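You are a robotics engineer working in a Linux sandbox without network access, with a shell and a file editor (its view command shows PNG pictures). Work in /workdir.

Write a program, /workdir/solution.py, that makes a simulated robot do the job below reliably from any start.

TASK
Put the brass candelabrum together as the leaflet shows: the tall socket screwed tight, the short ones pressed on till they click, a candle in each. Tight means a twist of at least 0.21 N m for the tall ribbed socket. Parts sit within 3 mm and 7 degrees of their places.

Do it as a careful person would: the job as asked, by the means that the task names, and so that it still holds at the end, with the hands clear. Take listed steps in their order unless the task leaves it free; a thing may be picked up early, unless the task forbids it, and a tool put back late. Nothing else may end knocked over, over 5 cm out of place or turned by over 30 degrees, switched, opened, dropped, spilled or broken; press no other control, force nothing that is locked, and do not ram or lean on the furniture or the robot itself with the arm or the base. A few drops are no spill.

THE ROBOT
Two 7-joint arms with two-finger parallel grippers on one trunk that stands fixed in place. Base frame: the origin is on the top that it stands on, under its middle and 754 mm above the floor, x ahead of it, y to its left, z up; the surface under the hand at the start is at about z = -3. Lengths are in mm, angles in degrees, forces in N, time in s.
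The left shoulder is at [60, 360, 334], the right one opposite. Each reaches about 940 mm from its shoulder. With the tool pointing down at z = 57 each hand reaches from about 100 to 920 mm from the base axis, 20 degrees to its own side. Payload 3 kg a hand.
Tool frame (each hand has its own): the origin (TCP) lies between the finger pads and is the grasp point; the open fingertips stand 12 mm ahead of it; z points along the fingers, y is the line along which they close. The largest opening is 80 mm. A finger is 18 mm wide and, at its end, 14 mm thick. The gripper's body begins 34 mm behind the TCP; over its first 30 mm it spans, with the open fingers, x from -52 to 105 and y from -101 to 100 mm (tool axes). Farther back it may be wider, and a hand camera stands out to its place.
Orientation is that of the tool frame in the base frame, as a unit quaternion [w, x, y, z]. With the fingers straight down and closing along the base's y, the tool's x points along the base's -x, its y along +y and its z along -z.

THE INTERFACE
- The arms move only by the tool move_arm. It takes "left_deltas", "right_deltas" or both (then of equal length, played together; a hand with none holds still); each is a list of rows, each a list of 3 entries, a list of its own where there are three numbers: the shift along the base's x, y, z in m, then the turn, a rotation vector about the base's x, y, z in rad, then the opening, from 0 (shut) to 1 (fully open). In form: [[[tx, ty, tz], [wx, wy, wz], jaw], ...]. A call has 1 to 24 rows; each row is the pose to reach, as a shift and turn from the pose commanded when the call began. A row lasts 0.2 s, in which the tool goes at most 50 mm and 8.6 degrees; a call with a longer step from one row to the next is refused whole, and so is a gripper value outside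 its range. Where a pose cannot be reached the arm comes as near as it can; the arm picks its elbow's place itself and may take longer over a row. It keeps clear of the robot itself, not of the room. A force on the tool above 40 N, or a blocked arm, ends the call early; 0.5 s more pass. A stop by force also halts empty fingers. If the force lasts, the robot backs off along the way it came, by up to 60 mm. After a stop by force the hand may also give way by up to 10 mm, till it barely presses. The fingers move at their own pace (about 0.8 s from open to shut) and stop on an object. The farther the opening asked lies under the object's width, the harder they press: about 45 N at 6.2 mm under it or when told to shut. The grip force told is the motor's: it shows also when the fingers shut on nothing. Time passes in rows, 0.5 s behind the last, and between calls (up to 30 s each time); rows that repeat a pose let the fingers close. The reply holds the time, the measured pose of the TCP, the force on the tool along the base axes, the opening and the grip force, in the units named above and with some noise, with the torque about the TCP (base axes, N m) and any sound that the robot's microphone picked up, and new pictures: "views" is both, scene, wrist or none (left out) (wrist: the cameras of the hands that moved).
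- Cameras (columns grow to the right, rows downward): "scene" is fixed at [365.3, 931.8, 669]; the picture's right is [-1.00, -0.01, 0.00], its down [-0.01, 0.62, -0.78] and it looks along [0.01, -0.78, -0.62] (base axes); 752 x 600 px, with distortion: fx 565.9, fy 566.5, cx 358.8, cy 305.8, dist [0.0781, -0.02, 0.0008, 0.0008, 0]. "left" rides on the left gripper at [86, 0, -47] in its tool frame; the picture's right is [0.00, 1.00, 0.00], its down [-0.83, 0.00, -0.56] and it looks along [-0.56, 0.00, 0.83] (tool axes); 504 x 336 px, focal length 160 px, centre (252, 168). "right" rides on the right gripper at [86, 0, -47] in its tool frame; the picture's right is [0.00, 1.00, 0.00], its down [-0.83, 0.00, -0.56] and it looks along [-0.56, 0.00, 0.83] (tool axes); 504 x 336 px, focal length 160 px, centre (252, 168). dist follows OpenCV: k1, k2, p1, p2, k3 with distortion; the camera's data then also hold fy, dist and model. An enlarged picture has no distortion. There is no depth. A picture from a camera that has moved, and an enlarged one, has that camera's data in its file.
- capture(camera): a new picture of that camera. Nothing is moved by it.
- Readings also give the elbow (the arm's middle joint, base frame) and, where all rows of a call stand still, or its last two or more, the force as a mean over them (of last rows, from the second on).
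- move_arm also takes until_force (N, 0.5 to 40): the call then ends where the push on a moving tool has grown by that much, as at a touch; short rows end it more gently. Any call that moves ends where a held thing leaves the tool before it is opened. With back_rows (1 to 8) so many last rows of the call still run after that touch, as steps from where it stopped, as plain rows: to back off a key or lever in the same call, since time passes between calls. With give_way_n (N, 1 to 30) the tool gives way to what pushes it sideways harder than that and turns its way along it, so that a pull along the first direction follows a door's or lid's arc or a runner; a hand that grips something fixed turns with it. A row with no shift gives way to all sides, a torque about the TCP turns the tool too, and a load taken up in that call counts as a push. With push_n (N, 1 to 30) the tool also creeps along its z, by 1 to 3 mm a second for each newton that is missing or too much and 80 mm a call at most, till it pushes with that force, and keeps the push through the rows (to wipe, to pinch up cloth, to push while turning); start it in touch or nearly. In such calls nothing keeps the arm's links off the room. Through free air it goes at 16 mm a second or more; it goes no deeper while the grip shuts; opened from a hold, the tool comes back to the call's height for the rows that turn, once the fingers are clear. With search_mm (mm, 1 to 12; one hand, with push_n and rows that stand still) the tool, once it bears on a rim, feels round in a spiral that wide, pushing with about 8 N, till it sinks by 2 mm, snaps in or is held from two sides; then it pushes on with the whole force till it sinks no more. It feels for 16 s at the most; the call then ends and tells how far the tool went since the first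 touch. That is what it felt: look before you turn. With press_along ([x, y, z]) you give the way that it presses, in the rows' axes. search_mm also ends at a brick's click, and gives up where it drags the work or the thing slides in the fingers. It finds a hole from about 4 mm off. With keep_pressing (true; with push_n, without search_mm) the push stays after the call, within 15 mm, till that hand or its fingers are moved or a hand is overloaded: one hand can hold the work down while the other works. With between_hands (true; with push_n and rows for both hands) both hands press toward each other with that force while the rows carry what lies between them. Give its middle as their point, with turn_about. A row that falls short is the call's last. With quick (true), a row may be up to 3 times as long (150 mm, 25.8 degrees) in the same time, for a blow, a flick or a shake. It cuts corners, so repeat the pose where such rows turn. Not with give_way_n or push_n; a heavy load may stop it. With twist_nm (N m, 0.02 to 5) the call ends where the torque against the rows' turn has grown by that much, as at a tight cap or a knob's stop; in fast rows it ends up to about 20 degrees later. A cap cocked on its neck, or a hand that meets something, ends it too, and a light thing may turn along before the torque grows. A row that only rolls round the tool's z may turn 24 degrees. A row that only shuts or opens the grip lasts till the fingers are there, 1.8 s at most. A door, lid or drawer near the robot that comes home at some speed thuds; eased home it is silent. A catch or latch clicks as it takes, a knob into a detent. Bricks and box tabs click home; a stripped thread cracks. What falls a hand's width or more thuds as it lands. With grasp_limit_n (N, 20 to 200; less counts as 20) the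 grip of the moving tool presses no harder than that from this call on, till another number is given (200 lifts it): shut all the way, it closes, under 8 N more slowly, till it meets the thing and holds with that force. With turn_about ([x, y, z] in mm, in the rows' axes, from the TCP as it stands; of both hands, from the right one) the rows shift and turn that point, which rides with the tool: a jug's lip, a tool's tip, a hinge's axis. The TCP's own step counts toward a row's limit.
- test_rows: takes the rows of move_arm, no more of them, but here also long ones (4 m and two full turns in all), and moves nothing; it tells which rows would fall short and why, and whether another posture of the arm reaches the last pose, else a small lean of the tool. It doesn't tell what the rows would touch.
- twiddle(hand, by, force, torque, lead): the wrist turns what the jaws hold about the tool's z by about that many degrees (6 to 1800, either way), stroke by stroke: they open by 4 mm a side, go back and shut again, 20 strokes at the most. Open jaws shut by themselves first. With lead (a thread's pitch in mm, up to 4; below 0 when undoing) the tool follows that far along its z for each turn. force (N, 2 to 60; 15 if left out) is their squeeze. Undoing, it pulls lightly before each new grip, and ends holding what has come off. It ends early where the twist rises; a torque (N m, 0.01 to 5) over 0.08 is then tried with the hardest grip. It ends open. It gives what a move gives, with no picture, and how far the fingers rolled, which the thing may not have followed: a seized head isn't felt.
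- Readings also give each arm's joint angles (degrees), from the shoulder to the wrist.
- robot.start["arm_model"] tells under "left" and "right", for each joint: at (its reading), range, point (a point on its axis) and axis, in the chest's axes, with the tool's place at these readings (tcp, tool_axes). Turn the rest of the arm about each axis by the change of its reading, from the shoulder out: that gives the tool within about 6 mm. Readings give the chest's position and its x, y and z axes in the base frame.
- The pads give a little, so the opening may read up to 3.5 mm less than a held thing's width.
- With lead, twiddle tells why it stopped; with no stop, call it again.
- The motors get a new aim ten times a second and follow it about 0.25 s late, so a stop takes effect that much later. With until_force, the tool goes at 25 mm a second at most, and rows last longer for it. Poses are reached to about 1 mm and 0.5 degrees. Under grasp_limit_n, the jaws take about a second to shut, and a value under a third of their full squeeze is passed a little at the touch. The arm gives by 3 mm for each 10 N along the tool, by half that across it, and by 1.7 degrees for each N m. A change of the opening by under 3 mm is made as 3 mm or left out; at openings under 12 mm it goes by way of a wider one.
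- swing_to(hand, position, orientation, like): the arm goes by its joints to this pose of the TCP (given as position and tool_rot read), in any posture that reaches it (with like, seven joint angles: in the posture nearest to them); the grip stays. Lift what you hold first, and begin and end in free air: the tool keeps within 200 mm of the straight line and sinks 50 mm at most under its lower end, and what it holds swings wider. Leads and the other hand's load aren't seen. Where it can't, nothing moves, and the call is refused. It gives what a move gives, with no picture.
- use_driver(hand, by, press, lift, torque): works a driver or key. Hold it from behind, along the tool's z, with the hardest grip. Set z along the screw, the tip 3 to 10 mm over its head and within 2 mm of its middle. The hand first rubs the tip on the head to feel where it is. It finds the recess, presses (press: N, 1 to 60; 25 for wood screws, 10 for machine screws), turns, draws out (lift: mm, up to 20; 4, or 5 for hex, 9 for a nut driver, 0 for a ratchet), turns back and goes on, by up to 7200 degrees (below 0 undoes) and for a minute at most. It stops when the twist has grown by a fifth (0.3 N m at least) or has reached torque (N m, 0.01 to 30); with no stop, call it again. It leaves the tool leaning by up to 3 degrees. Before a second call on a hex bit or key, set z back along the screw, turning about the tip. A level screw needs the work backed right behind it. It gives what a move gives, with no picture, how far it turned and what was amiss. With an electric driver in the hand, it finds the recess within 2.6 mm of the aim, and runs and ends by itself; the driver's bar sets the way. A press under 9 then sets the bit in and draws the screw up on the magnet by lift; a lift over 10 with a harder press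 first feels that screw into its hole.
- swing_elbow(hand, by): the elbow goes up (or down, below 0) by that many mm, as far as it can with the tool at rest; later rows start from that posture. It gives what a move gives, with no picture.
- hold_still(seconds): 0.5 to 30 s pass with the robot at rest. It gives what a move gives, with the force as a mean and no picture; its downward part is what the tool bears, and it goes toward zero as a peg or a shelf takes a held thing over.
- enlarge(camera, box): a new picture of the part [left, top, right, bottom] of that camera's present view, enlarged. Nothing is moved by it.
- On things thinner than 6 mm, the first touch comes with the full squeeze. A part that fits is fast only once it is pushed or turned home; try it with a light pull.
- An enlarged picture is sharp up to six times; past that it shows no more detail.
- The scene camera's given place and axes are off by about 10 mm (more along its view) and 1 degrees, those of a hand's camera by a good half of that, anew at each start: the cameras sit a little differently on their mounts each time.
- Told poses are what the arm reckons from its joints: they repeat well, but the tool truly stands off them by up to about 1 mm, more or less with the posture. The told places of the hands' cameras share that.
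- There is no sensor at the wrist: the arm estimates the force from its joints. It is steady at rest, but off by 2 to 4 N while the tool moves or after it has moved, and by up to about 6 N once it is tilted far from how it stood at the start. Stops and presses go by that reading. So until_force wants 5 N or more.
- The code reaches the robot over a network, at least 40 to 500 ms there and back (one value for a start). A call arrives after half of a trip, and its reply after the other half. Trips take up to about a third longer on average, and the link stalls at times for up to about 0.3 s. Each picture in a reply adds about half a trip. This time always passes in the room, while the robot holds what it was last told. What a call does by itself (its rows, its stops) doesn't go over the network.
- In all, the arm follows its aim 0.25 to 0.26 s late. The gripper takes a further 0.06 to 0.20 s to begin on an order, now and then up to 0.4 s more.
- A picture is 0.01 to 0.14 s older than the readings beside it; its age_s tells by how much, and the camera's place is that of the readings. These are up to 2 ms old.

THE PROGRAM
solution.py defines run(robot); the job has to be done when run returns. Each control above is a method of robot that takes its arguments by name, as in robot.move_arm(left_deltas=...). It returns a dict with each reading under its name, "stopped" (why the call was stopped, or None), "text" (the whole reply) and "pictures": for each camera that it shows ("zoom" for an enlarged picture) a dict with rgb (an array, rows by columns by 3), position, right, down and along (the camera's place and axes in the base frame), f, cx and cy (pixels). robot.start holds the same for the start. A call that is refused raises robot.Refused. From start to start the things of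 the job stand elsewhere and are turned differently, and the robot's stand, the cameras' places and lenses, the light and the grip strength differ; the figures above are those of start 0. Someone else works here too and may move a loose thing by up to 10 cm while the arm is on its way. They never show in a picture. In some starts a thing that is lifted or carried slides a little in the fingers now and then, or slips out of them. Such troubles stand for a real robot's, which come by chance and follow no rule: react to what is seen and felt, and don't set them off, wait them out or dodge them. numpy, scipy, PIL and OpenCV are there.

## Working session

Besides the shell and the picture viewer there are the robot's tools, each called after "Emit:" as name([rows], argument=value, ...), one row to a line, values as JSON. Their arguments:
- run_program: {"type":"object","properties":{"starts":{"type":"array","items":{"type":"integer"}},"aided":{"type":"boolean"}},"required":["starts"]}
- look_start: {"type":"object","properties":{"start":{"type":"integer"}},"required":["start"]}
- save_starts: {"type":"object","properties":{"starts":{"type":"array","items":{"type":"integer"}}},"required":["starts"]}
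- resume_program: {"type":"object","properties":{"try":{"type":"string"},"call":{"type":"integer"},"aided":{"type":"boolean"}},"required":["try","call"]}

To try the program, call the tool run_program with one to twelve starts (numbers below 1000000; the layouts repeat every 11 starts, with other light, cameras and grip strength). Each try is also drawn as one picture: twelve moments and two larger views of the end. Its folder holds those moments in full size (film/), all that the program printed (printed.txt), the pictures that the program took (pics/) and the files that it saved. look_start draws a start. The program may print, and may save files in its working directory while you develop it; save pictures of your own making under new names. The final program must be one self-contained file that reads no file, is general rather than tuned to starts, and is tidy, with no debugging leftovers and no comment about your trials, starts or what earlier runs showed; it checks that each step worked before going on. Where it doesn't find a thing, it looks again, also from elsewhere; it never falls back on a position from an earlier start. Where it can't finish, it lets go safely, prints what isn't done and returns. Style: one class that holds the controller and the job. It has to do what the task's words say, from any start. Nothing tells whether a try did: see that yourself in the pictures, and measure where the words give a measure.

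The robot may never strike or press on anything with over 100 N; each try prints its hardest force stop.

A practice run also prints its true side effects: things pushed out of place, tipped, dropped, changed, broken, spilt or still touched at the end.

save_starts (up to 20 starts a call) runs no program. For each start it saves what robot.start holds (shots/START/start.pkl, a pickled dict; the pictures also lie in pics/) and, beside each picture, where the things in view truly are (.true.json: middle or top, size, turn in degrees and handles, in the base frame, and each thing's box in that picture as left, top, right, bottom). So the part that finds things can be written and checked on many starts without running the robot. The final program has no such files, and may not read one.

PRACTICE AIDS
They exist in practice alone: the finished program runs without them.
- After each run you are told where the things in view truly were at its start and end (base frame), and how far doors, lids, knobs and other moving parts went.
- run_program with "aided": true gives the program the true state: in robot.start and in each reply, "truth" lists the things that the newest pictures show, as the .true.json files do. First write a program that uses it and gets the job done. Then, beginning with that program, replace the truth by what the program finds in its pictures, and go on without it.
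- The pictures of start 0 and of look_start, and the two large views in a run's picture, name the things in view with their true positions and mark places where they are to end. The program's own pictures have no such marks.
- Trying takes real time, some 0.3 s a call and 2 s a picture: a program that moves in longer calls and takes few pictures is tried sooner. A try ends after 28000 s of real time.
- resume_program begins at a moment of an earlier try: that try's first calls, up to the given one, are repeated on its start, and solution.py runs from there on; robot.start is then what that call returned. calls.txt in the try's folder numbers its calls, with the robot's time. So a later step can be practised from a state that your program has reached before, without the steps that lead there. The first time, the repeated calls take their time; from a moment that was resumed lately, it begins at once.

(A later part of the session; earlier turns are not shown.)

```bash
cd /workdir && cat src/k_job.py; cat dev/dbg.py; cat dev/t_x.py; cat dev/tr.sh
```

```text
    # --------------------------------------------------------------------------------- job

    def fetch(self, kind, targets):
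        """Gets a part into a hand so that it can be set into one of the targets, and gives that arm."""
        for _ in range(10):
            items = [item for item in self.loose if item.kind == kind]
            items = [item for item in items if apart(item.pose, targets[0]) < 45] or items
            if not items:
                raise RuntimeError(f"no {kind} is in sight")
            for variants in (1, 25):
                direct = self.plans(items, targets, 0.7 * np.arange(len(targets)), PARTS[kind].lean, variants)
                plan = self.take(plan for plan in direct if plan.cost < 16)
                if not plan:
                    plans = self.plans(items, *self.stopovers(kind, targets), variants=variants)
                    plans += [plan for plan in direct if plan.cost >= 16]
                    plan = self.take(sorted(plans, key=lambda plan: plan.cost))
                if any(plan is each for each in direct):
                    return plan.arm
                if plan:
                    self.set_down(plan.arm, plan.goals)
                    break
            else:
                others, item = self.in_the_way(items)
                if not (others and self.clear_away(others, [middle(item)]) or self.drag(items)):
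                    raise RuntimeError(f"no {kind} can be grasped")
        raise RuntimeError(f"the {kind} cannot be got into the hand the right way round")

    def clear_away(self, items, avoid=()):
        """Moves one of the parts to a free spot, away from the places to avoid; tells whether it could."""
        items = [item for item in items if item.kind == items[0].kind]
        plan = self.take(self.plans(items, *self.stopovers(items[0].kind, avoid=avoid), variants=5))
        if plan:
            self.set_down(plan.arm, plan.goals)
        return bool(plan)

    def aim(self, arm, seat):
        """Brings the held part just over its seat, by what the camera shows of both; gives the pose to lower it to."""
        near = seat.tip - 10 * Z, 32
        target, first = self.bring(arm, seat.targets, seat.tip)
        seat.near = True
        views = [first] + self.glances(arm, near[0], 80)
        self.measure_grip(arm)
        for view, aside in product(views, (-1.5, 1.5)):
            view.blinds.append(thing(seat.kind, view.tool @ frame(aside * Y + X) @ arm.grip))
        group = [thing(item.kind, item.pose) for item in self.built]
        guide = group[self.built.index(seat.guide)]
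        score = fit(group, views, (), (5, 2), (3, 3, 1), within=near)
        log("aim %.2f" % score, (guide.pose - seat.guide.pose)[:3, 3])  #D
        score = max(score, fit([guide], views, group, (1.5, 1), (1, 1, 0.5), within=(seat.tip, 20)))
        shift = (guide.pose - seat.guide.pose)[:3, 3]
        log("aim %.2f" % score, shift)  #D
        show("aim " + seat.kind, views, group, (), near)  #D
        if score < 0.4:
            raise RuntimeError(f"the place for the {seat.kind} is not where it was")
        return shifted(target, shift)

    def insert(self, arm, seat):
        """Lowers the held part onto its seat; a socket stops a little higher, where its thread or catch begins."""
        for attempt in range(3):
            target = self.aim(arm, seat)
            tool = target @ inverse(arm.grip)
            for over, step in ((7, 3), (3, 1)):
                self.glide(arm, shifted(tool, (seat.tip[2] - target[2, 3] + over) * Z), step)
            log("off", twist_between(tool, arm.pose) * np.repeat((1, 57.3), 3))  #D
            self.glide(arm, shifted(tool, -Z), 2, until_force=7)
            log("end", twist_between(tool, arm.pose) * np.repeat((1, 57.3), 3))  #D
            deep = max(tool[2, 3] + 4, tool[2, 3] + (seat.tip - target[:3, 3])[2] - (2.5 if "socket" in seat.kind else 35))
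            if attempt and arm.pose[2, 3] > deep:
                self.feel_in(arm)
            if arm.pose[2, 3] < deep:
                return
            self.withdraw(arm)
        raise RuntimeError(f"the {seat.kind} does not go onto its seat")

    def feel_in(self, arm):
        """Works a part that bears on a rim or a corner into its place."""
        down = dict(push_n=8, press_along=[0, 0, -1])
        self.play(arm, [arm.pose] * 4, search_mm=4, **down)
        if arm.held.kind == "arm":
            part = arm.pose @ arm.grip
            self.play(arm, [part @ turn(Z, 6 * np.sin(i * np.pi / 12)) @ inverse(arm.grip) for i in range(24)], **down)

    def screw(self, arm):
        """Screws the held socket down, till it bears more than the twist asked for without turning on."""
        for _ in range(6):
            reply = self.read(self.robot.twiddle(hand=arm.name, by=1800, force=20, torque=1.4 * TIGHT, lead=1.25))
            if reply["stopped"]:
                self.set_jaw(arm, 0)
                idle = arm.torque[2]
                for _ in range(3):
                    self.play(arm, [arm.pose @ turn(Z, 0.7)] * 5)
                    if arm.torque[2] - idle > 1.2 * TIGHT:
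                        return
        raise RuntimeError("the tall socket does not get tight")

    def press(self, arm):
        """Presses the held socket down till it clicks."""
        for force in (18, 30, 30):
            if not self.clicked:
                self.play(arm, [arm.pose] * 10, push_n=force, press_along=[0, 0, -1])
        if not self.clicked:
            self.glide(arm, shifted(arm.pose, -4 * Z), 0.3, until_force=6)
        if not self.clicked:
            raise RuntimeError("the short socket does not click")
        self.play(arm, [arm.pose] * 6, push_n=3, press_along=[0, 0, -1])

    def occupant(self, seat, views, highest, *but):
        """The part as the views show it on a seat, or up to highest mm over it, with its score."""
        guesses = [thing(seat.kind, shifted(seat.pose, rise * Z)) for rise in np.arange(0, highest, 4)]
        for guess in guesses:
            guess.score = fit([guess], views, self.screens(*but), (4, 2, 1), (2, 2, 1.5), (1, 1, 3))
        best = max(guesses, key=lambda guess: guess.score + 0.03 * (guess is guesses[0]))
        log("check", np.array([g.score for g in guesses]), twist_between(seat.pose, best.pose) * np.repeat((1, 57.3), 3))  #D
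        show("check " + seat.kind, views, [best], self.screens(*but))  #D
        return best

    def check(self, arm, item, seat):
        """Looks whether a part that was let go sits on its seat."""
        self.loose.remove(item)
        self.built.append(item)
        views = self.glances(arm, carry(seat.pose, item.form.middle), 2 * item.form.half.max() + 50)
        self.built.remove(item)
        seen = self.occupant(seat, views, max((item.pose - seat.pose)[2, 3], 0) + 12)
        if seen.score < 0.45 or apart(seen.pose, seat.pose) > 3.5:
            self.loose.append(seen)
            raise RuntimeError(f"the {item.kind} does not sit in its place")

    def has_landed(self, seat):
        """Looks, after a mishap, whether the part is on its seat all the same; one that stuck counts as loose."""
        views = self.look_around(carry(seat.pose, SHAPES[seat.kind].middle))
        self.loose = [item for item in self.loose if apart(item.pose, seat.pose) > 20]
        seen = self.occupant(seat, views, 24)
        if seen.score < 0.52:
            return False
        if apart(seen.pose, seat.pose) < 3.5 and ("socket" not in seat.kind or seat.fast):
            return True
        self.loose.append(seen)
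        return False

    def add(self, kind, guide, offset, depth):
        """Sets a part at an offset from its guide, which it first meets depth mm higher; gives the part."""
        save(self, kind)  #D
        seat = Record(kind=kind, guide=guide, fast=False)
        for attempt in range(TRIES):
            seat.pose, seat.near = guide.pose @ offset, False
            seat.tip = carry(seat.pose, depth * Z)
            seat.targets = [shifted(seat.pose, short * Z) for short in np.arange(0, np.clip(depth - 35, 1, 60), 5)]
            try:
                arm = self.fetch(kind, seat.targets)
                self.clicked = False
                self.insert(arm, seat)
                if "socket" in kind:
                    (self.screw if kind == "tall socket" else self.press)(arm)
                    seat.fast = True
                self.check(arm, self.let_go(arm), seat)
                break
            except (RuntimeError, self.robot.Refused) as trouble:
                log("TROUBLE", trouble)  #D
                save(self, "trouble")  #D
                if attempt == TRIES - 1:
                    raise
                self.recover()
                if seat.near and self.has_landed(seat):
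                    break
        self.built.append(thing(kind, seat.pose))
        return self.built[-1]

    def free_hands(self):
        """Takes both hands off the work, and sets down what they hold."""
        for arm in self.arms:
            if not arm.held and arm.jaw < arm.opening - 3:
                self.set_jaw(arm, arm.opening + PLAY)
            if not arm.resting:
                with suppress(RuntimeError):
                    self.withdraw(arm)
            for _ in range(3):
                if arm.held:
                    with suppress(RuntimeError):
                        poses, onward = self.stopovers(arm.held.kind)
                        self.set_down(arm, [poses[i] for i in np.argsort(onward)])

    def recover(self):
        """Looks anew where the hand last worked, and all over the table if a part is still missing."""
        places = [arm.pose[:3, 3] for arm in self.arms if not arm.resting]
        self.free_hands()
        for place in places:
            place = np.r_[place[:2], self.ground(place)]
            self.review(self.look_around(place), place, (170, 170, 0))
        if self.missing():
            self.review([view for arm in self.arms for view in self.overlook(arm, STATIONS)], *WORK_AREA)

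    def find_square(self):
        """Finds how the foot's square stem is turned, from close by."""
        arm, near, yaws = self.arms[0], (carry(self.foot.pose, 148 * Z), 30), []
        for side in (-30, 0, 30, 60):
            tool = pointing((0, 0, 0), side, 0)
            if self.travel(arm, shifted(tool, near[0] - carry(tool, np.array((25, 0, 70))))):
                views = [self.look(arm, near[0], 50)]
                guesses = [thing("foot", frame(self.foot.pose[:3, 3]) @ turn(Z, yaw)) for yaw in range(0, 90, 10)]
                best = max(guesses, key=lambda foot: fit([foot], views, (), (3, 1, 0.6, 0.6), (2, 2, 1), (0, 0, 8), near))
                yaws.append(heading(best.pose[:3, 0]))
                show("square", views, [best], (), near)  #D
        log("square", np.array(yaws))  #D
        if not yaws:
            raise RuntimeError("the foot's stem cannot be looked at")
        mean = np.angle(np.exp(4j * np.radians(yaws)).sum(), deg=True) / 4
        self.foot.pose = frame(self.foot.pose[:3, 3]) @ turn(Z, mean + np.median((yaws - mean + 45) % 90 - 45))

    def find_pegs(self, branches):
        """Finds how the arms have come to lie within their play on the stem."""
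        arm = next(arm for arm in self.arms if not arm.resting)
        self.travel(arm, shifted(arm.pose, 50 * Z))
        views = self.glances(arm, middle(branches[0]), 260)
        for branch in branches:
            guesses = [thing("arm", branch.pose @ turn(Z, yaw)) for yaw in (-4, -2, 0, 2, 4)]
            others = [item for item in self.built if item is not branch]
            best = max(guesses, key=lambda guess: fit([guess], views, others, (3, 2, 1), (2, 2, 1), (0, 0, 2)))
            log("pegs", twist_between(branch.pose, best.pose) * np.repeat((1, 57.3), 3))  #D
            branch.pose = frame(branch.pose[:3, 3], best.pose[:3, :3])
        show("pegs", views, branches, self.built)  #D

    def make_room(self):
        """Moves away the parts that could no longer be grasped once the arms are on."""
        crown = [thing("arm", self.foot.pose @ frame(z * Z) @ turn(Z, yaw)) for z, yaw in ((100, 0), (116, 90))]
        crown += [thing(kind, branch.pose @ frame((x, 0, 18))) for branch in crown for x in (-100, 100)
                  for kind in ("pan", "short socket")]
        for item in list(self.loose):
            if item.kind not in ("column", "arm") and np.linalg.norm((item.pose - self.foot.pose)[:2, 3]) < 230:
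                self.built += crown
                cost = min(self.stances(arm, item.kind, [item.pose], grips(item.kind), [item])[1].min()
                           for arm in self.arms)
                del self.built[-len(crown):]
                if cost > 15:
                    log("make room", item.kind, middle(item), cost)  #D
                    try:
                        self.clear_away([item])
                    except RuntimeError:
                        self.recover()

    def build(self):
        """The steps of the leaflet, in its order."""
        stack = (("column", 30, 0), ("arm", 100, 0), ("arm", 116, 90), ("ball", 132, 0), ("pan", 162, 0),
                 ("tall socket", 165, 0))
        stacked = [self.add(kind, self.foot, frame(z * Z) @ turn(Z, yaw), 175 - z) for kind, z, yaw in stack]
        self.find_pegs(stacked[1:3])
        pegs = list(product(stacked[1:3], (-100, 100)))
        for branch, x in pegs:
            self.add("pan", branch, frame((x, 0, 16)), 13.5)
        sockets = [self.add("short socket", branch, frame((x, 0, 19)), 10.5) for branch, x in pegs]
        for socket in sockets + stacked[-1:]:
            self.add("candle", socket, frame((socket.form.height - CUP) * Z), CUP)

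    def run(self):
        try:
            self.survey()
            self.find_square()
            self.make_room()
            self.build()
        except (RuntimeError, self.robot.Refused) as trouble:
            log(traceback.format_exc())  #D
            done = [item.kind for item in self.built]
            left = [f"{part.count - done.count(kind)} x {kind}" for kind, part in PARTS.items()
                    if done.count(kind) < part.count]
            print(f"Not finished: {trouble}. Not in place: {', '.join(left)}.")
        for arm in self.arms:
            with suppress(RuntimeError, self.robot.Refused):
                self.free_hands()
                self.rest(arm)


def run(robot):
    return guarded(lambda: Assembler(Spy(robot)).run())  #D
    Assembler(robot).run()
import pickle, time, os, sys, traceback
np.set_printoptions(precision=2, suppress=True, linewidth=250, legacy="1.25")
_L = open('log.txt', 'w'); _N = [0, 0.0, 0]
def log(*a): print('[%d t%.0f c%.0f]' % (_N[0], _N[1], time.process_time()), *a, file=_L, flush=True)
def bare(v): return Record(**{k: x for k, x in vars(v).items() if k not in ('arm', 'fields', 'blinds')}, hand=v.arm.name, blinds=[(b.kind, b.pose) for b in v.blinds])
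def show(tag, views, group, others=(), within=None):
    os.makedirs('dbg', exist_ok=True); ims = []
    for view in views:
        im = np.clip(view.rgb * 1.3, 0, 255).astype(np.uint8)
        for it in group:
            s = scan_edges(it, view, list(others) + list(group), 1.0, within)
            if not s: continue
            u, v, _ = project(view, s.points)
            for a, b, c in zip(u, v, support(s)): cv2.circle(im, (int(a * 16), int(b * 16)), 14, (0, 255, 0) if c > .4 else (255, 0, 255), -1, cv2.LINE_AA, 4)
        ims.append(im)
    if not ims: return
    h = max(i.shape[0] for i in ims); _N[2] += 1
    name = 'dbg/%04d_%03d_%s' % (_N[0], _N[2], tag.replace(' ', '_'))
    cv2.imwrite(name + '.jpg', np.hstack([np.pad(i, ((0, h - len(i)), (0, 0), (0, 0))) for i in ims])[..., ::-1])
    if h < 400: pickle.dump(dict(views=[Record(**dict(vars(bare(v)), rgb=cv2.imencode('.jpg', v.rgb, [1, 97])[1])) for v in views], group=[(t.kind, t.pose) for t in group], others=[(t.kind, t.pose) for t in others], within=within), open(name + '.pkl', 'wb'))
class Spy:
    def __init__(s, r): s.r = r; s.start = r.start; s.Refused = r.Refused; s.truth = r.start.get('truth')
    def __getattr__(s, name):
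        def f(**k):
            try: r = getattr(s.r, name)(**k)
            except s.Refused as e: log('REFUSED', name, e); raise
            finally: _N[0] += 1
            _N[1] = r.get('time_s', _N[1])
            e = {a: str(b).split('; the commanded')[0].replace('the force on the tool changed by as much as was asked', 'touch') for a, b in r.items() if not a.startswith(('left_', 'right_', 'chest')) and a not in ('text', 'truth', 'pictures', 'time_s') and not a.startswith('stopped in') and 'times;' not in a and 'allow' not in a and b is not None}
            h = k.get('hand') or ('left' if 'left_deltas' in k else 'right')
            if h + '_position' in r:
                rows = k.get(h + '_deltas', [])
                log('  .', name[:7], h[0], len(rows), {a: b for a, b in k.items() if 'deltas' not in a and a != 'hand'} or '', r[h + '_position'], 'F', r[h + '_force'], 'T', r[h + '_ft_torque'], 'o', r[h + '_opening'], r[h + '_grasp_force'], np.round(r[h + '_joint angles']).astype(int), e or '')
            elif name == 'test_rows' and any('short' in a for a in e): log('  . test', str(e)[:200])
            return r
        return f
log({k: v for k, v in os.environ.items() if 'THREADS' in k})
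def save(a, tag):
    os.makedirs('state', exist_ok=True); log('=====', tag)
    pickle.dump({k: v for k, v in vars(a).items() if k != 'robot'}, open('state/%04d.pkl' % _N[0], 'wb'))
def restore(robot, pattern):
    import glob
    j = np.r_[robot.start['left_joint angles'], robot.start['right_joint angles']]
    S = [(f, pickle.load(open(f, 'rb'))) for f in glob.glob('/workdir/runs/%s.pkl' % pattern)]
    f, d = min(S, key=lambda s: np.abs(np.r_[s[1]['arms'][0].joints, s[1]['arms'][1].joints] - j).sum())
    a = Assembler.__new__(Assembler); a.clicked = False; vars(a).update(d); a.robot = Spy(robot); a.read(robot.start); log('restored', f); _N[0] = int(f[-8:-4])
    for i in a.things(): i.form = SHAPES[i.kind]
    return a
def guarded(f):
    try: f()
    except Exception as e: log(traceback.format_exc()); raise SystemExit(repr(e))
def run(robot):
    a = Assembler(robot); out = []
    for arm in a.arms:
        arm.jaw = 80.; a.glide(arm, shifted(arm.pose, (400 - arm.pose[2, 3]) * Z), 40)
    for arm, eye in (a.arms, a.arms[::-1]):
        s = arm.side
        a.play(eye, a.route(eye, pointing((420, -330 * s, 420), 0, 0)))
        a.play(arm, a.route(arm, pointing((420, 200 * s, 380), 0, 0)))
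        a.play(eye, a.route(eye, pointing((420, -200 * s, 590), 90 * s, -55)) or line(eye.pose, pointing((420, -200 * s, 590), 90 * s, -55), 20))
        for yaw in (0, -45, -90, -135):
            a.play(arm, a.route(arm, pointing((420, 200 * s, 380), yaw * s, 0)))
            for box in ([150, 80, 354, 216], [0, 0, 504, 336]):
                v = a.view(eye, robot.enlarge(camera=eye.name, box=box)['pictures']['zoom'])
                out.append((bare(v), arm.pose, arm.joints, arm.model))
    pickle.dump(out, open('hands.pkl', 'wb'))
for d in /workdir/runs/$1_start*; do echo "$(basename $d): $(grep -h 'TROUBLE\|40 N limit\|make room' $d/log.txt | sed 's/ t[0-9]* c[0-9]*\]//; s/TROUBLE the //; s/   \. .*/ FORCE/; s/^\[//; s/ out of the hand//; s/is not where it was/gone/; s/does not sit in its place/nosit/' | tr '\n' ';' | cut -c1-600) end $(tail -1 $d/log.txt | cut -c1-18)"; done
```

```bash
cd /workdir; sh dev/tr.sh 017; ls runs | tail -30; ls runs/017_start22; cat dev/lg.py dev/dv.py dev/ed.py build.py
```

```text
017_start22: 286 tall socket gone;509 arm fell short of its goal;604 pan gone;973 place for the candle gone; end [1135 t1703 c217] 
017_start23: 361 TROUBLE there is no way to bring the tall socket to its place; end [369 t589 c123]   
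017_start24: 208 fingers met something on their way to the ball;241 fingers met something on their way to the ball;276 fingers met something on their way to the ball;311 fingers met something on their way to the ball;347 fingers met something on their way to the ball;380 fingers met something on their way to the ball; end [384 t537 c129]   
017_start25: 147 TROUBLE no arm is in sight;231 TROUBLE no arm is in sight;345 arm nosit;457 TROUBLE no arm is in sight;536 TROUBLE no arm is in sight;617 TROUBLE no arm is in sight; end [621 t818 c404]   
017_start26: 147 arm nosit;237 arm nosit;386 arm nosit;533 arm nosit;683 arm nosit;832 arm nosit; end [837 t1357 c340]  
017_start27: 339 pan gone;445 pan gone;534 pan gone;763 short socket gone; end [1000 t1370 c147] 
017_start28: 72 make room pan [174.26 291.56   7.44] inf;131 place for the column gone;212 place for the column gone;293 place for the column gone;375 place for the column gone;457 place for the column gone;537 place for the column gone; end [550 t560 c104]   
017_start29: 218 place for the ball gone;522 arm fell short of its goal;691 TROUBLE stopped in row 7 (right hand): the force on the tool passed its limit at 40 N (the readings are from after the stop); the commanded pose is now the measured one;900 fingers did not close on the short socket; end [1169 t1707 c175] 
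017_start30: 76 make room pan [226.53 289.61   8.62] inf;182 TROUBLE there is no way to bring the arm to its place; end 
017_start31: 221 place for the ball gone;287 fingers did not close on the ball;513 pan slipped;719 short socket slipped;828 short socket gone;967 TROUBLE no short socket is in sight;999 short socket gone;1086 TROUBLE no short socket is in sight;1169 TROUBLE no short socket is in sight;1253 TROUBLE no short socket is in sight;1336 TROUBLE no short socket is in sight; end [1341 t1665 c189] 
017_start32: 310 tall socket slipped;583 TROUBLE no pan is in sight;623 pan gone;705 TROUBLE no pan is in sight;788 TROUBLE no pan is in sight;873 TROUBLE no pan is in sight;957 TROUBLE no pan is in sight; end [961 t1293 c213]  
011_start10
011_start2
011_start3
011_start4
011_start5
011_start6
011_start7
011_start8
011_start9
012_start2
012_start5
012_start8
013_start2
014_start2
014_start5
014_start8
015_start8
016_start8
017_start22
017_start23
017_start24
017_start25
017_start26
017_start27
017_start28
017_start29
017_start30
017_start31
017_start32
018_start8
calls.txt
dbg
film
film.png
log.txt
pics
printed.txt
solution.py
state
import sys,re
r,a,b=sys.argv[1],int(sys.argv[2]),int(sys.argv[3]); mv=len(sys.argv)>4
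for l in open(f'/workdir/runs/{r}/log.txt'):
    m=re.match(r'\[(\d+) t\d+ c\d+\] (.*)',l)
    if m and a<=int(m[1])<=b and (mv or not m[2].startswith('  .')):
        t=m[2].replace('  . move_ar ','.').replace('stopped in ','').replace("'stopped': ",'').replace(" hand out of reach, approached as far as the arm can",' SHORT').replace("'",'').replace(', ',' ')
        if mv and sys.argv[4]!='t': t=re.sub(r' T \[.*?\]','',t)
        print(m[1],re.sub(' +',' ',t)[:260])
import sys,glob; sys.path.insert(0,'/workdir'); import mont, numpy as np
from PIL import Image
ims=[]
for p in sys.argv[1:]:
    r,n=p.split(':')
    for f in sorted(glob.glob(f'/workdir/runs/{r}/dbg/*{n}*.jpg')):
        im=np.array(Image.open(f)); w=504 if len(im)<400 else 1512; print(f[14:])
        ims+=[np.array(Image.fromarray(im[:,i:i+w]).resize((504,336) if w==504 else (756,336))) for i in range(0,im.shape[1],w)]
mont.mont(ims,'/workdir/v/a.png',3 if max(i.shape[1] for i in ims)==504 else 2, 1 if len(ims)<7 else .75)
def sub(f,a,b,n=1):
    f='/workdir/src/'+[x for x in __import__('os').listdir('/workdir/src') if x.startswith(f)][0]
    s=open(f).read(); assert a in s,(f,a); open(f,'w').write(s.replace(a,b) if n==0 else s.replace(a,b,n))
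import glob,sys,re
s=''.join(open(f).read() for f in sorted(glob.glob('/workdir/src/[a-y]_*.py'))).rstrip()+'\n'
open('/workdir/dev/sol.py','w').write(s+'\n\ndef log(*a): print(*a)\ndef show(*a,**k): pass\nsave=show\n')
if sys.argv[1:]:
    for extra in sys.argv[1:]: s+='\n\n'+open(extra).read()
else: s=re.sub(r'.*#D\n','',s)
open('/workdir/solution.py','w').write(s)
```

```bash
cd /workdir && python3 dev/lg.py 017_start22 495 512 m | cut -c1-220; python3 dev/lg.py 017_start22 512 1135 | cut -c1-150 | grep -v "^.* grip\|identify\| off\|refit\|bring" | tail -100
```

```text
496 .r 6 [380.1 13.6 158.8] F [-0.3 0.5 -0.5] o 51.8 0.1 [ 10 8 36 142 40 30 -107] 
498 .r 3 [351.3 -1.6 158.7] F [0.5 0.9 -0.7] o 51.8 0.0 [ 10 3 37 147 46 30 -111] 
498 check [0.7 0.7 0.43 0.43] [ 0.3 -0.71 0.65 -0.12 -0.18 0. ]
498 ===== pan
498 plan pan left 26.3 [ 149.37 -270.48 17.86] z [-0.76 -0.2 -0.62] x [-0.59 -0.16 0.79] lean 52 to [383.1 367.53 23.94] [ 1. -0. 0.]
500 .r 24 [509.6 -547.2 373.2] F [0.2 -0.9 -0.5] o 51.8 0.1 [-33 -12 8 126 8 66 -17] 
501 .r 5 [429.2 -660.5 419.8] F [0.5 0.3 -0.8] o 51.8 0.0 [-42 -15 2 122 1 73 0] 
503 .l 24 [426.9 -74.4 238.7] F [0.0 0.9 1.6] o 52.4 0.1 [ 22 18 19 111 30 69 41] 
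504 .l 9 [193.4 -207.2 64.4] F [-1.0 1.8 1.4] o 52.4 0.1 [ 38 43 29 110 41 52 45] 
506 .l 6 [173.5 -263.7 36.3] F [-1.4 1.2 0.6] o 52.4 0.0 [44 52 28 99 39 51 50] 
507 refit 0.83 [-0.51 -0. -0.71] [-0. -0. 1.]
508 .l 1 [172.5 -263.6 36.7] F [-1.1 0.0 0.8] o 52.4 0.1 [44 52 28 99 39 51 50] 
509 .l 8 {until_force: 8} [152.2 -270.3 20.1] F [0.0 0.7 0.2] o 52.4 0.1 [46 55 28 98 39 49 50] {left SHORT: "row 8 (row 8: the arm would meet the robots body; short by 4.0 mm and 0.0 degrees)"}
509 TROUBLE the arm fell short of its goal
509 ===== trouble
510 .l 3 [167.9 -266.1 32.4] F [-0.5 0.2 0.0] o 52.4 0.2 [45 53 28 98 39 50 50] 
512 .l 24 [614.0 193.5 360.7] F [0.9 1.1 0.5] o 52.4 0.1 [ 5 9 6 102 19 78 26] 
539 plan pan left 26.3 [ 148.92 -270.94 18. ] z [-0.76 -0.2 -0.62] x [-0.59 -0.16 0.79] lean 52 to [383.1 367.53 23.94] [ 1. -0. 0.]
543 plan pan left 26.9 [ 148.92 -270.94 16.9 ] z [-0.76 -0.2 -0.62] x [-0.59 -0.16 0.79] lean 52 to [383.1 367.53 23.94] [ 1. -0. 0.]
544 plan pan right 30.5 [ 148.92 -270.94 18. ] z [-0.76 -0.2 -0.62] x [-0.59 -0.16 0.79] lean 52 to [221.13 -73.99 2.21] [0. 0. 1.]
545 plan pan right 32.7 [ 148.92 -270.94 16.9 ] z [-0.76 -0.2 -0.62] x [-0.59 -0.16 0.79] lean 52 to [245.79 303.65 23.75] [ 1. -0. 0.]
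546 plan pan left 23.4 [ 150.53 -270.14 19.13] z [-0.72 -0.26 -0.64] x [-0.6 -0.22 0.77] lean 52 to [387.6 367.53 1.94] [0. 0. 1.]
547 plan pan left 23.5 [ 150.53 -270.14 20.23] z [-0.72 -0.26 -0.64] x [-0.6 -0.22 0.77] lean 52 to [387.6 367.53 1.94] [0. 0. 1.]
548 plan pan left 23.8 [ 150.53 -270.14 17.93] z [-0.72 -0.26 -0.64] x [-0.6 -0.22 0.77] lean 52 to [383.1 367.53 23.94] [ 1. -0. 0.]
549 plan pan left 24.8 [ 147.26 -271.23 18.68] z [-0.69 -0.36 -0.63] x [-0.56 -0.29 0.78] lean 45 to [465.82 461.73 2.15] [0. 0. 1.]
550 plan pan left 24.9 [ 147.26 -271.23 19.78] z [-0.69 -0.36 -0.63] x [-0.56 -0.29 0.78] lean 45 to [387.6 367.53 1.94] [0. 0. 1.]
551 plan pan left 25.5 [ 151.19 -269.54 18.62] z [-0.69 -0.3 -0.66] x [-0.6 -0.27 0.75] lean 52 to [465.82 461.73 2.15] [0. 0. 1.]
552 plan pan left 25.5 [ 147.26 -271.23 17.48] z [-0.69 -0.36 -0.63] x [-0.56 -0.29 0.78] lean 45 to [383.1 367.53 23.94] [ 1. -0. 0.]
553 plan pan left 25.7 [ 149.3 -270.17 18.09] z [-0.69 -0.36 -0.63] x [-0.56 -0.29 0.78] lean 52 to [465.82 461.73 2.15] [0. 0. 1.]
554 plan pan left 26.0 [ 151.19 -269.54 17.52] z [-0.69 -0.3 -0.66] x [-0.6 -0.27 0.75] lean 52 to [461.32 461.73 24.15] [ 1. -0. 0.]
555 plan pan left 26.3 [ 148.92 -270.94 18. ] z [-0.76 -0.2 -0.62] x [-0.59 -0.16 0.79] lean 52 to [383.1 367.53 23.94] [ 1. -0. 0.]
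556 plan pan left 26.6 [ 149.3 -270.17 16.99] z [-0.69 -0.36 -0.63] x [-0.56 -0.29 0.78] lean 52 to [383.1 367.53 23.94] [ 1. -0. 0.]
557 plan pan left 26.8 [ 149.57 -270.9 18.09] z [-0.76 -0.17 -0.63] x [-0.62 -0.14 0.78] lean 52 to [465.82 461.73 2.15] [0. 0. 1.]
558 plan short socket left 15.4 [ 225.33 -191.96 23.29] z [-0.34 0.08 -0.94] x [-0.92 0.19 0.35] lean 75 to [445.82 461.73 17.15] [ 1. -0. 0.]
576 down [ 0.25 0.34 -0.25 0.07 -0.01 0.08]
578 plan pan left 24.8 [ 148.31 -269.88 18. ] z [-0.56 -0.56 -0.62] x [-0.44 -0.44 0.79] lean 52 to [443.49 334.01 23.91] [0.71 0.71 0. ]
596 down [ 0.58 -0.25 -0.4 0.05 -0.14 -0.2 ]
598 plan pan left 8.3 [453.36 343.88 25.63] z [-0.58 -0.58 -0.57] x [-0.41 -0.41 0.82] lean 35 to [408.22 199.31 123.75] [-0. -0. 1.]
604 TROUBLE the pan is not where it was
604 ===== trouble
629 plan pan right 6.0 [424.97 322.89 17.66] z [ 0. 0. -1.] x [ 0.5 -0.87 -0. ] lean 0 to [408.22 199.31 123.75] [-0. -0. 1.]
654 aim 0.72 [-0.14 -0.21 -0.18]
654 aim 0.76 [ 0. -0.33 -0.07]
657 end [-0.42 -0.04 -0. 0.14 -0.13 -0.19]
666 check [0.8 0.8 0.29] [-0.29 -0.64 0.31 0.1 -0.05 -0. ]
666 ===== short socket
666 plan short socket left 11.5 [ 160.34 -147.43 19.93] z [-0.47 -0.18 -0.87] x [ 0.81 0.32 -0.5 ] lean 60 to [283.56 137.68 110.75] [-0. -0. 1.]
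692 aim 0.91 [ 0.26 -0.24 -0.05]
692 aim 0.91 [ 0.26 -0.24 -0.05]
695 end [ 0.29 0.11 6.04 0.17 0.22 -0.03]
707 check [0.86 0.86 0.85 0.39] [ 0.34 -0.26 0.44 0.19 -0.25 -0. ]
707 ===== short socket
707 plan short socket left 8.9 [479.51 464.53 19.25] z [-0.82 -0. -0.57] x [-0.57 -0. 0.82] lean 35 to [471.92 70.46 110.75] [-0. -0. 1.]
728 aim 0.66 [-0.07 -0.61 -0.18]
728 aim 0.83 [-0.04 -0.08 -0.5 ]
731 end [ 0.24 0. 6.07 -0.26 0.01 0.08]
742 check [0.82 0.65 0.41] [-0.41 -0.23 -0.36 0.2 -0.15 -0. ]
742 ===== short socket
742 plan short socket left 24.6 [ 305.75 -300.13 19.99] z [ 0.25 -0.06 -0.97] x [ 0.94 -0.22 0.26] lean 105 to [ 196.84 -111.07 17.2 ] [0. 1. 0.]
758 down [-0.3 -0.39 -0.79 0.17 -0.26 0.27]
760 plan short socket right 9.9 [196.84 -78.61 18.92] z [ 0. -0.82 -0.57] x [-0. -0.57 0.82] lean 35 to [347.26 8.83 126.75] [-0. -0. 1.]
786 aim 0.70 [ 0.22 -0.62 0.42]
786 aim 0.84 [-0.23 -0.32 0.04]
789 end [-0.14 -0.29 6.85 0.12 0.01 0.02]
801 check [0.83 0.83 0.59 0.49] [ 0.02 -0.57 0.54 0.08 -0.01 0. ]
801 ===== short socket
801 plan short socket left 23.7 [ 278.9 -226.01 20.27] z [-0. -0. -1.] x [-1. 0.01 0. ] lean 180 to [ 196.84 -111.07 17.2 ] [0. 1. 0.]
820 down [-0.05 -0.6 -0.72 0.11 -0.12 0.01]
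822 plan short socket right 9.8 [196.84 -78.61 18.92] z [ 0. -0.82 -0.57] x [-0. -0.57 0.82] lean 35 to [408.22 199.31 126.75] [-0. -0. 1.]
850 aim 0.68 [-0.56 -0.96 0.47]
850 aim 0.81 [-0.35 -0.29 0.09]
853 end [-0.91 -0.19 7.32 0.29 -0.18 -0.04]
865 check [0.85 0.85 0.4 0.32] [-0.38 -0.35 0.36 -0.02 -0.22 -0. ]
865 ===== candle
865 plan candle right 2.5 [ 381.13 -102.74 84.87] z [ 0. 0. -1.] x [ 0.09 -1. -0. ] lean 0 to [283.56 137.68 126.75] [-0. -0. 1.]
886 aim 0.85 [ 0.2 -0.37 0.76]
886 aim 0.91 [ 0.2 -0.4 0.8]
889 end [-0.22 0.01 0.72 0.33 -0.02 -0.39]
898 check [0.87 0.87 0.68 0.68] [ 0.17 -0.88 1.02 -0.14 -0.06 0. ]
898 ===== candle
898 plan candle left 1.8 [ 363.29 -204.99 84.26] z [ 0. 0. -1.] x [0.17 0.99 0. ] lean 0 to [471.92 70.46 126.75] [-0. -0. 1.]
924 aim 0.77 [ 0.45 0.41 -0.15]
924 aim 0.92 [ 0.41 0.56 -0.02]
927 end [ 0.03 -0.68 -0.06 0. 0.22 0.19]
936 check [0.76 0.65 0.65] [-0.07 1.04 -0.12 0.04 0.13 -0. ]
936 ===== candle
936 plan candle left 1.6 [ 372.35 -154.19 84.63] z [ 0. 0. -1.] x [0.17 0.99 0. ] lean 0 to [347.26 8.83 142.75] [-0. -0. 1.]
957 aim 0.39 [2.12 0.2 3. ]
957 aim 0.53 [ 3.96 -0.21 1.33]
960 end [ 0.1 -1.09 7.6 0.04 -0.05 0.35]
973 aim 0.35 [ 2.06 -0.17 -1.02]
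973 aim 0.35 [ 2.36 0.31 -1.58]
973 TROUBLE the place for the candle is not where it was
973 ===== trouble
981 down [ 0.23 -0.59 -0.59 0.08 -0.18 0.07]
1033 check [0.23 0.25 0.24 0.25 0.24 0.23] [ 0.47 0.15 0.05 0.5 -0.18 0.03]
1033 plan candle left 2.1 [ 354.38 -256.4 84.4 ] z [ 0. 0. -1.] x [-0.34 0.94 0. ] lean 0 to [347.26 8.83 142.75] [-0. -0. 1.]
1054 aim 0.39 [ 1.85 -0.06 2.53]
1054 aim 0.55 [ 3.43 -0.22 1.45]
1057 end [ 0.01 -0.27 2.6 0.17 -0.05 -0.26]
1066 check [0.45 0.37 0.43 0.46 0.45] [ 0.62 -1.08 0.09 0.92 2.87 -0.04]
1066 ===== candle
1066 plan candle left 2.2 [ 345.44 -307.71 84.26] z [ 0. 0. -1.] x [-0.99 0.17 -0. ] lean 0 to [408.22 199.31 142.75] [-0. -0. 1.]
1087 aim 0.79 [-0.22 0.45 -0.54]
1087 aim 0.87 [-0.21 0.49 -0.56]
1090 end [ 0.07 0.32 1.15 0.16 -0.09 0.16]
1099 check [0.91 0.91 0.67 0.69] [-0.32 -0.28 -0.19 -0.12 -0.03 -0. ]
1099 ===== candle
1099 plan candle left 2.0 [ 212.78 -114.36 84.31] z [ 0. -0. -1.] x [-0.97 0.26 -0. ] lean 0 to [377.74 104.07 188.75] [0. 0. 1.]
1120 aim 0.75 [-0.18 0.3 -0.36]
1120 aim 0.87 [-0.18 0.31 -0.39]
1123 end [0.24 0.16 1.24 0.22 0.08 0.07]
1132 check [0.89 0.88 0.71 0.69] [-0.68 -0.24 0.12 -0.05 0.08 -0. ]
```

```bash
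cd /workdir && python3 dev/dv.py 017_start22:0801 017_start22:0957*aim 017_start22:1066; python3 dev/lg.py 017_start22 786 856 m | cut -c1-200
```

```text
017_start22/dbg/0801_075_check_short_socket.jpg
017_start22/dbg/0957_091_aim_candle.jpg
017_start22/dbg/1066_100_check_candle.jpg
786 grip [0.92 0.58 0.87] [ 0.43 0.17 -0.4 -0.04 0.53 0.03]
786 aim 0.70 [ 0.22 -0.62 0.42]
786 aim 0.84 [-0.23 -0.32 0.04]
787 .r 2 [349.0 7.7 175.8] F [2.7 0.6 -2.0] o 29.1 34.2 [ 23 7 19 136 40 54 -134] 
788 .r 4 [348.6 7.9 172.6] F [0.7 -0.1 -1.7] o 29.1 35.0 [ 23 8 19 136 40 54 -134] 
788 off [ 0.06 0.21 13.75 0.12 0.01 0.02]
789 .r 8 {until_force: 7} [348.4 7.4 165.7] F [2.6 0.4 -2.1] o 29.1 34.7 [ 23 9 19 136 40 53 -135] {row 6 (right hand): touch}
789 end [-0.14 -0.29 6.85 0.12 0.01 0.02]
790 .r 10 {push_n: 18 press_along: [0 0 -1]} [348.5 7.6 163.8] F [-3.8 -2.1 18.0] o 29.1 35.0 [ 23 9 19 136 40 53 -135] 
791 .r 10 {push_n: 30 press_along: [0 0 -1]} [348.6 7.4 159.2] F [-7.5 -5.6 30.9] o 29.1 34.9 [ 23 10 19 136 40 53 -135] {heard: snap}
792 .r 6 {push_n: 3 press_along: [0 0 -1]} [348.5 7.4 159.3] F [1.8 0.4 1.0] o 29.1 35.3 [ 23 10 19 136 40 52 -135] 
793 .r 3 [348.5 8.4 158.4] F [1.5 1.1 0.9] o 38.1 0.1 [ 23 10 19 136 40 52 -135] 
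794 .r 6 [367.2 -4.9 191.7] F [1.6 0.1 -0.4] o 38.1 0.2 [ 21 6 18 134 38 58 -134] 
796 .r 3 [350.7 -32.1 190.7] F [0.8 1.4 -0.9] o 38.1 0.1 [ 20 2 17 140 39 58 -137] 
799 .r 6 [384.1 22.5 192.3] F [0.8 1.4 0.0] o 38.1 0.1 [ 22 11 18 129 36 58 -131] 
801 .r 3 [367.4 -5.6 191.9] F [1.3 0.4 -0.9] o 38.1 0.1 [ 21 6 18 134 38 58 -134] 
801 check [0.83 0.83 0.59 0.49] [ 0.02 -0.57 0.54 0.08 -0.01 0. ]
801 ===== short socket
801 plan short socket left 23.7 [ 278.9 -226.01 20.27] z [-0. -0. -1.] x [-1. 0.01 0. ] lean 180 to [ 196.84 -111.07 17.2 ] [0. 1. 0.]
803 .r 24 [500.3 -552.9 376.6] F [1.1 0.3 -0.7] o 38.1 0.0 [-16 -12 -9 124 4 70 -20] 
804 .r 5 [429.8 -660.0 420.0] F [0.1 0.9 -0.7] o 38.1 0.1 [-25 -16 -13 122 -3 73 4] 
806 .l 24 [428.9 -85.6 162.8] F [0.2 -0.9 -0.9] o 51.5 0.0 [ 36 19 14 121 -11 41 64] 
807 .l 5 [279.9 -175.8 102.0] F [2.0 0.8 -0.3] o 51.5 0.0 [ 49 27 18 121 -14 34 77] 
809 .l 6 [279.1 -226.0 56.6] F [1.0 -0.3 -0.7] o 51.5 0.1 [ 54 38 16 109 -17 35 80] 
810 refit 0.85 [-0.19 0.38 -0.88] [-0. -1. -0.]
811 .l 1 [278.1 -226.0 56.7] F [1.0 -0.3 -0.6] o 51.5 0.2 [ 54 38 16 109 -17 35 80] 
812 .l 10 {until_force: 8} [278.7 -225.1 18.4] F [1.6 0.3 0.3] o 51.5 0.2 [ 56 43 14 108 -18 32 81] 
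813 .l 3 [278.9 -225.0 18.7] F [1.5 -0.1 -0.1] o 39.7 34.2 [ 56 43 14 108 -18 32 81] 
814 .l 3 [278.6 -224.9 39.0] F [1.2 -0.9 -1.3] o 39.7 34.7 [ 55 40 15 109 -18 33 81] 
814 bring 3.5 [196.65 -91.7 19.52] [-0. 0. -1.] [ 1. -0. -0.]
816 .l 24 [196.8 -142.2 79.1] F [1.0 0.6 -0.8] o 39.7 35.2 [ 25 33 47 130 -44 35 -75] 
818 .l 6 [196.1 -91.3 34.6] F [1.0 0.9 -1.2] o 39.7 35.0 [ 26 33 40 137 -52 26 -70] 
819 .l 3 [197.6 -91.9 24.2] F [0.1 0.9 -1.4] o 39.7 35.2 [ 27 35 38 136 -54 25 -69] 
820 .l 8 {until_force: 5} [196.6 -92.3 18.8] F [1.3 1.1 1.1] o 39.7 34.8 [ 28 35 37 136 -55 25 -68] {row 8 (left hand): touch}
820 down [-0.05 -0.6 -0.72 0.11 -0.12 0.01]
821 .l 3 [196.6 -92.3 18.8] F [1.5 1.1 0.8] o 48.7 0.1 [ 28 35 37 136 -55 25 -68] 
822 .l 6 [196.6 -91.6 58.7] F [0.6 1.1 -0.4] o 48.7 0.1 [ 22 30 45 138 -48 28 -73] 
822 plan short socket right 9.8 [196.84 -78.61 18.92] z [ 0. -0.82 -0.57] x [-0. -0.57 0.82] lean 35 to [408.22 199.31 126.75] [-0. -0. 1.]
823  . swing_e l 0 {by: 200} [196.6 -91.5 58.5] F [0.9 0.2 -1.2] o 48.7 0.1 [ 38 24 30 140 -31 22 -84] {left SHORT: row 1}
825 .l 24 [572.7 324.5 356.4] F [0.8 0.1 -0.5] o 48.7 0.0 [ -2 -6 9 122 -10 66 -39] 
826 .l 14 [429.9 659.5 420.5] F [0.7 0.1 0.3] o 48.7 0.0 [-25 -16 -12 122 -4 73 4] 
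828 .r 24 [316.9 -56.5 285.4] F [1.1 0.0 -0.1] o 38.1 0.0 [ 24 6 33 119 -13 101 -6] 
829 .r 11 [196.4 -32.0 51.7] F [-0.4 -2.3 0.4] o 38.1 0.1 [ 39 38 34 124 -30 85 8] 
831 .r 3 [196.8 -51.9 37.7] F [0.3 -0.5 -0.6] o 38.1 0.0 [ 38 38 34 127 -31 82 9] 
832 refit 0.81 [-1.47 -0.89 -0.56] [ 0. 1. -0.]
833 .r 1 [195.9 -53.0 36.7] F [-0.7 -1.3 0.2] o 38.1 0.2 [ 38 38 34 127 -31 82 8] 
834 .r 9 {until_force: 8} [195.3 -79.4 18.4] F [-0.4 -1.8 0.2] o 38.1 0.1 [ 37 38 32 131 -33 78 10] 
835 .r 3 [195.1 -79.3 18.3] F [-0.4 -1.5 0.2] o 29.4 35.2 [ 37 38 32 131 -33 78 10] 
836 .r 3 [195.1 -80.1 38.4] F [-0.2 -1.4 -0.3] o 29.4 34.7 [ 36 35 33 132 -31 79 9] 
836 bring 2.5 [409.86 198.94 159.41] [-0.58 0.03 -0.82] [ 0.82 -0.04 -0.58]
837  . swing_e r 0 {by: 200} [195.1 -79.6 38.7] F [-0.1 -1.7 -0.6] o 29.4 35.2 [ 56 30 15 133 -22 74 1] {right SHORT: row 1}
839 .r 24 [389.0 230.7 226.8] F [1.1 0.3 -1.0] o 29.4 34.8 [ 38 48 26 66 7 91 -108] 
840 .r 2 [412.8 248.8 225.9] F [2.2 -0.2 -2.3] o 29.4 34.9 [ 35 53 29 61 8 89 -121] 
842 .r 6 [409.3 199.3 182.7] F [1.3 0.6 -0.4] o 29.4 34.8 [ 29 46 29 80 9 79 -127] 
844 .r 3 [407.9 166.9 182.9] F [1.8 0.3 -1.4] o 29.4 34.7 [ 26 41 30 88 10 76 -129] 
847 .r 6 [410.6 230.9 181.9] F [1.4 -0.2 -1.9] o 29.4 35.7 [ 33 51 29 70 7 82 -124] 
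849 .r 3 [409.1 199.5 182.8] F [1.0 0.3 -1.3] o 29.4 35.2 [ 30 45 28 80 9 79 -127] 
850 grip [0.83 0.64 0.79] [ 0.04 -0.25 -0.53 0.3 0.04 -0.21]
850 aim 0.68 [-0.56 -0.96 0.47]
850 aim 0.81 [-0.35 -0.29 0.09]
851 .r 3 [410.0 199.4 176.7] F [1.1 -0.5 -2.0] o 29.4 34.7 [ 30 46 28 79 9 79 -126] 
852 .r 5 [408.9 198.1 172.7] F [1.6 -0.3 -0.5] o 29.4 35.2 [ 30 46 28 80 9 78 -126] 
852 off [-0.31 -0.79 13.62 -0.18 -0.16 -0.01]
853 .r 8 {until_force: 7} [408.3 198.7 166.4] F [1.0 -1.2 -0.5] o 29.4 34.8 [ 30 46 28 81 9 77 -127] {row 6 (right hand): touch}
853 end [-0.91 -0.19 7.32 0.29 -0.18 -0.04]
854 .r 10 {push_n: 18 press_along: [0 0 -1]} [408.7 198.8 164.3] F [-2.4 -5.5 16.7] o 29.4 34.9 [ 30 47 28 80 9 78 -127] 
855 .r 10 {push_n: 30 press_along: [0 0 -1]} [409.7 199.0 159.6] F [-3.9 -10.8 27.8] o 29.4 34.8 [ 30 47 28 80 9 77 -127] {heard: snap}
856 .r 6 {push_n: 3 press_along: [0 0 -1]} [409.6 198.9 159.7] F [4.1 -0.5 2.1] o 29.4 34.8 [ 30 47 28 80 9 77 -127] 
```

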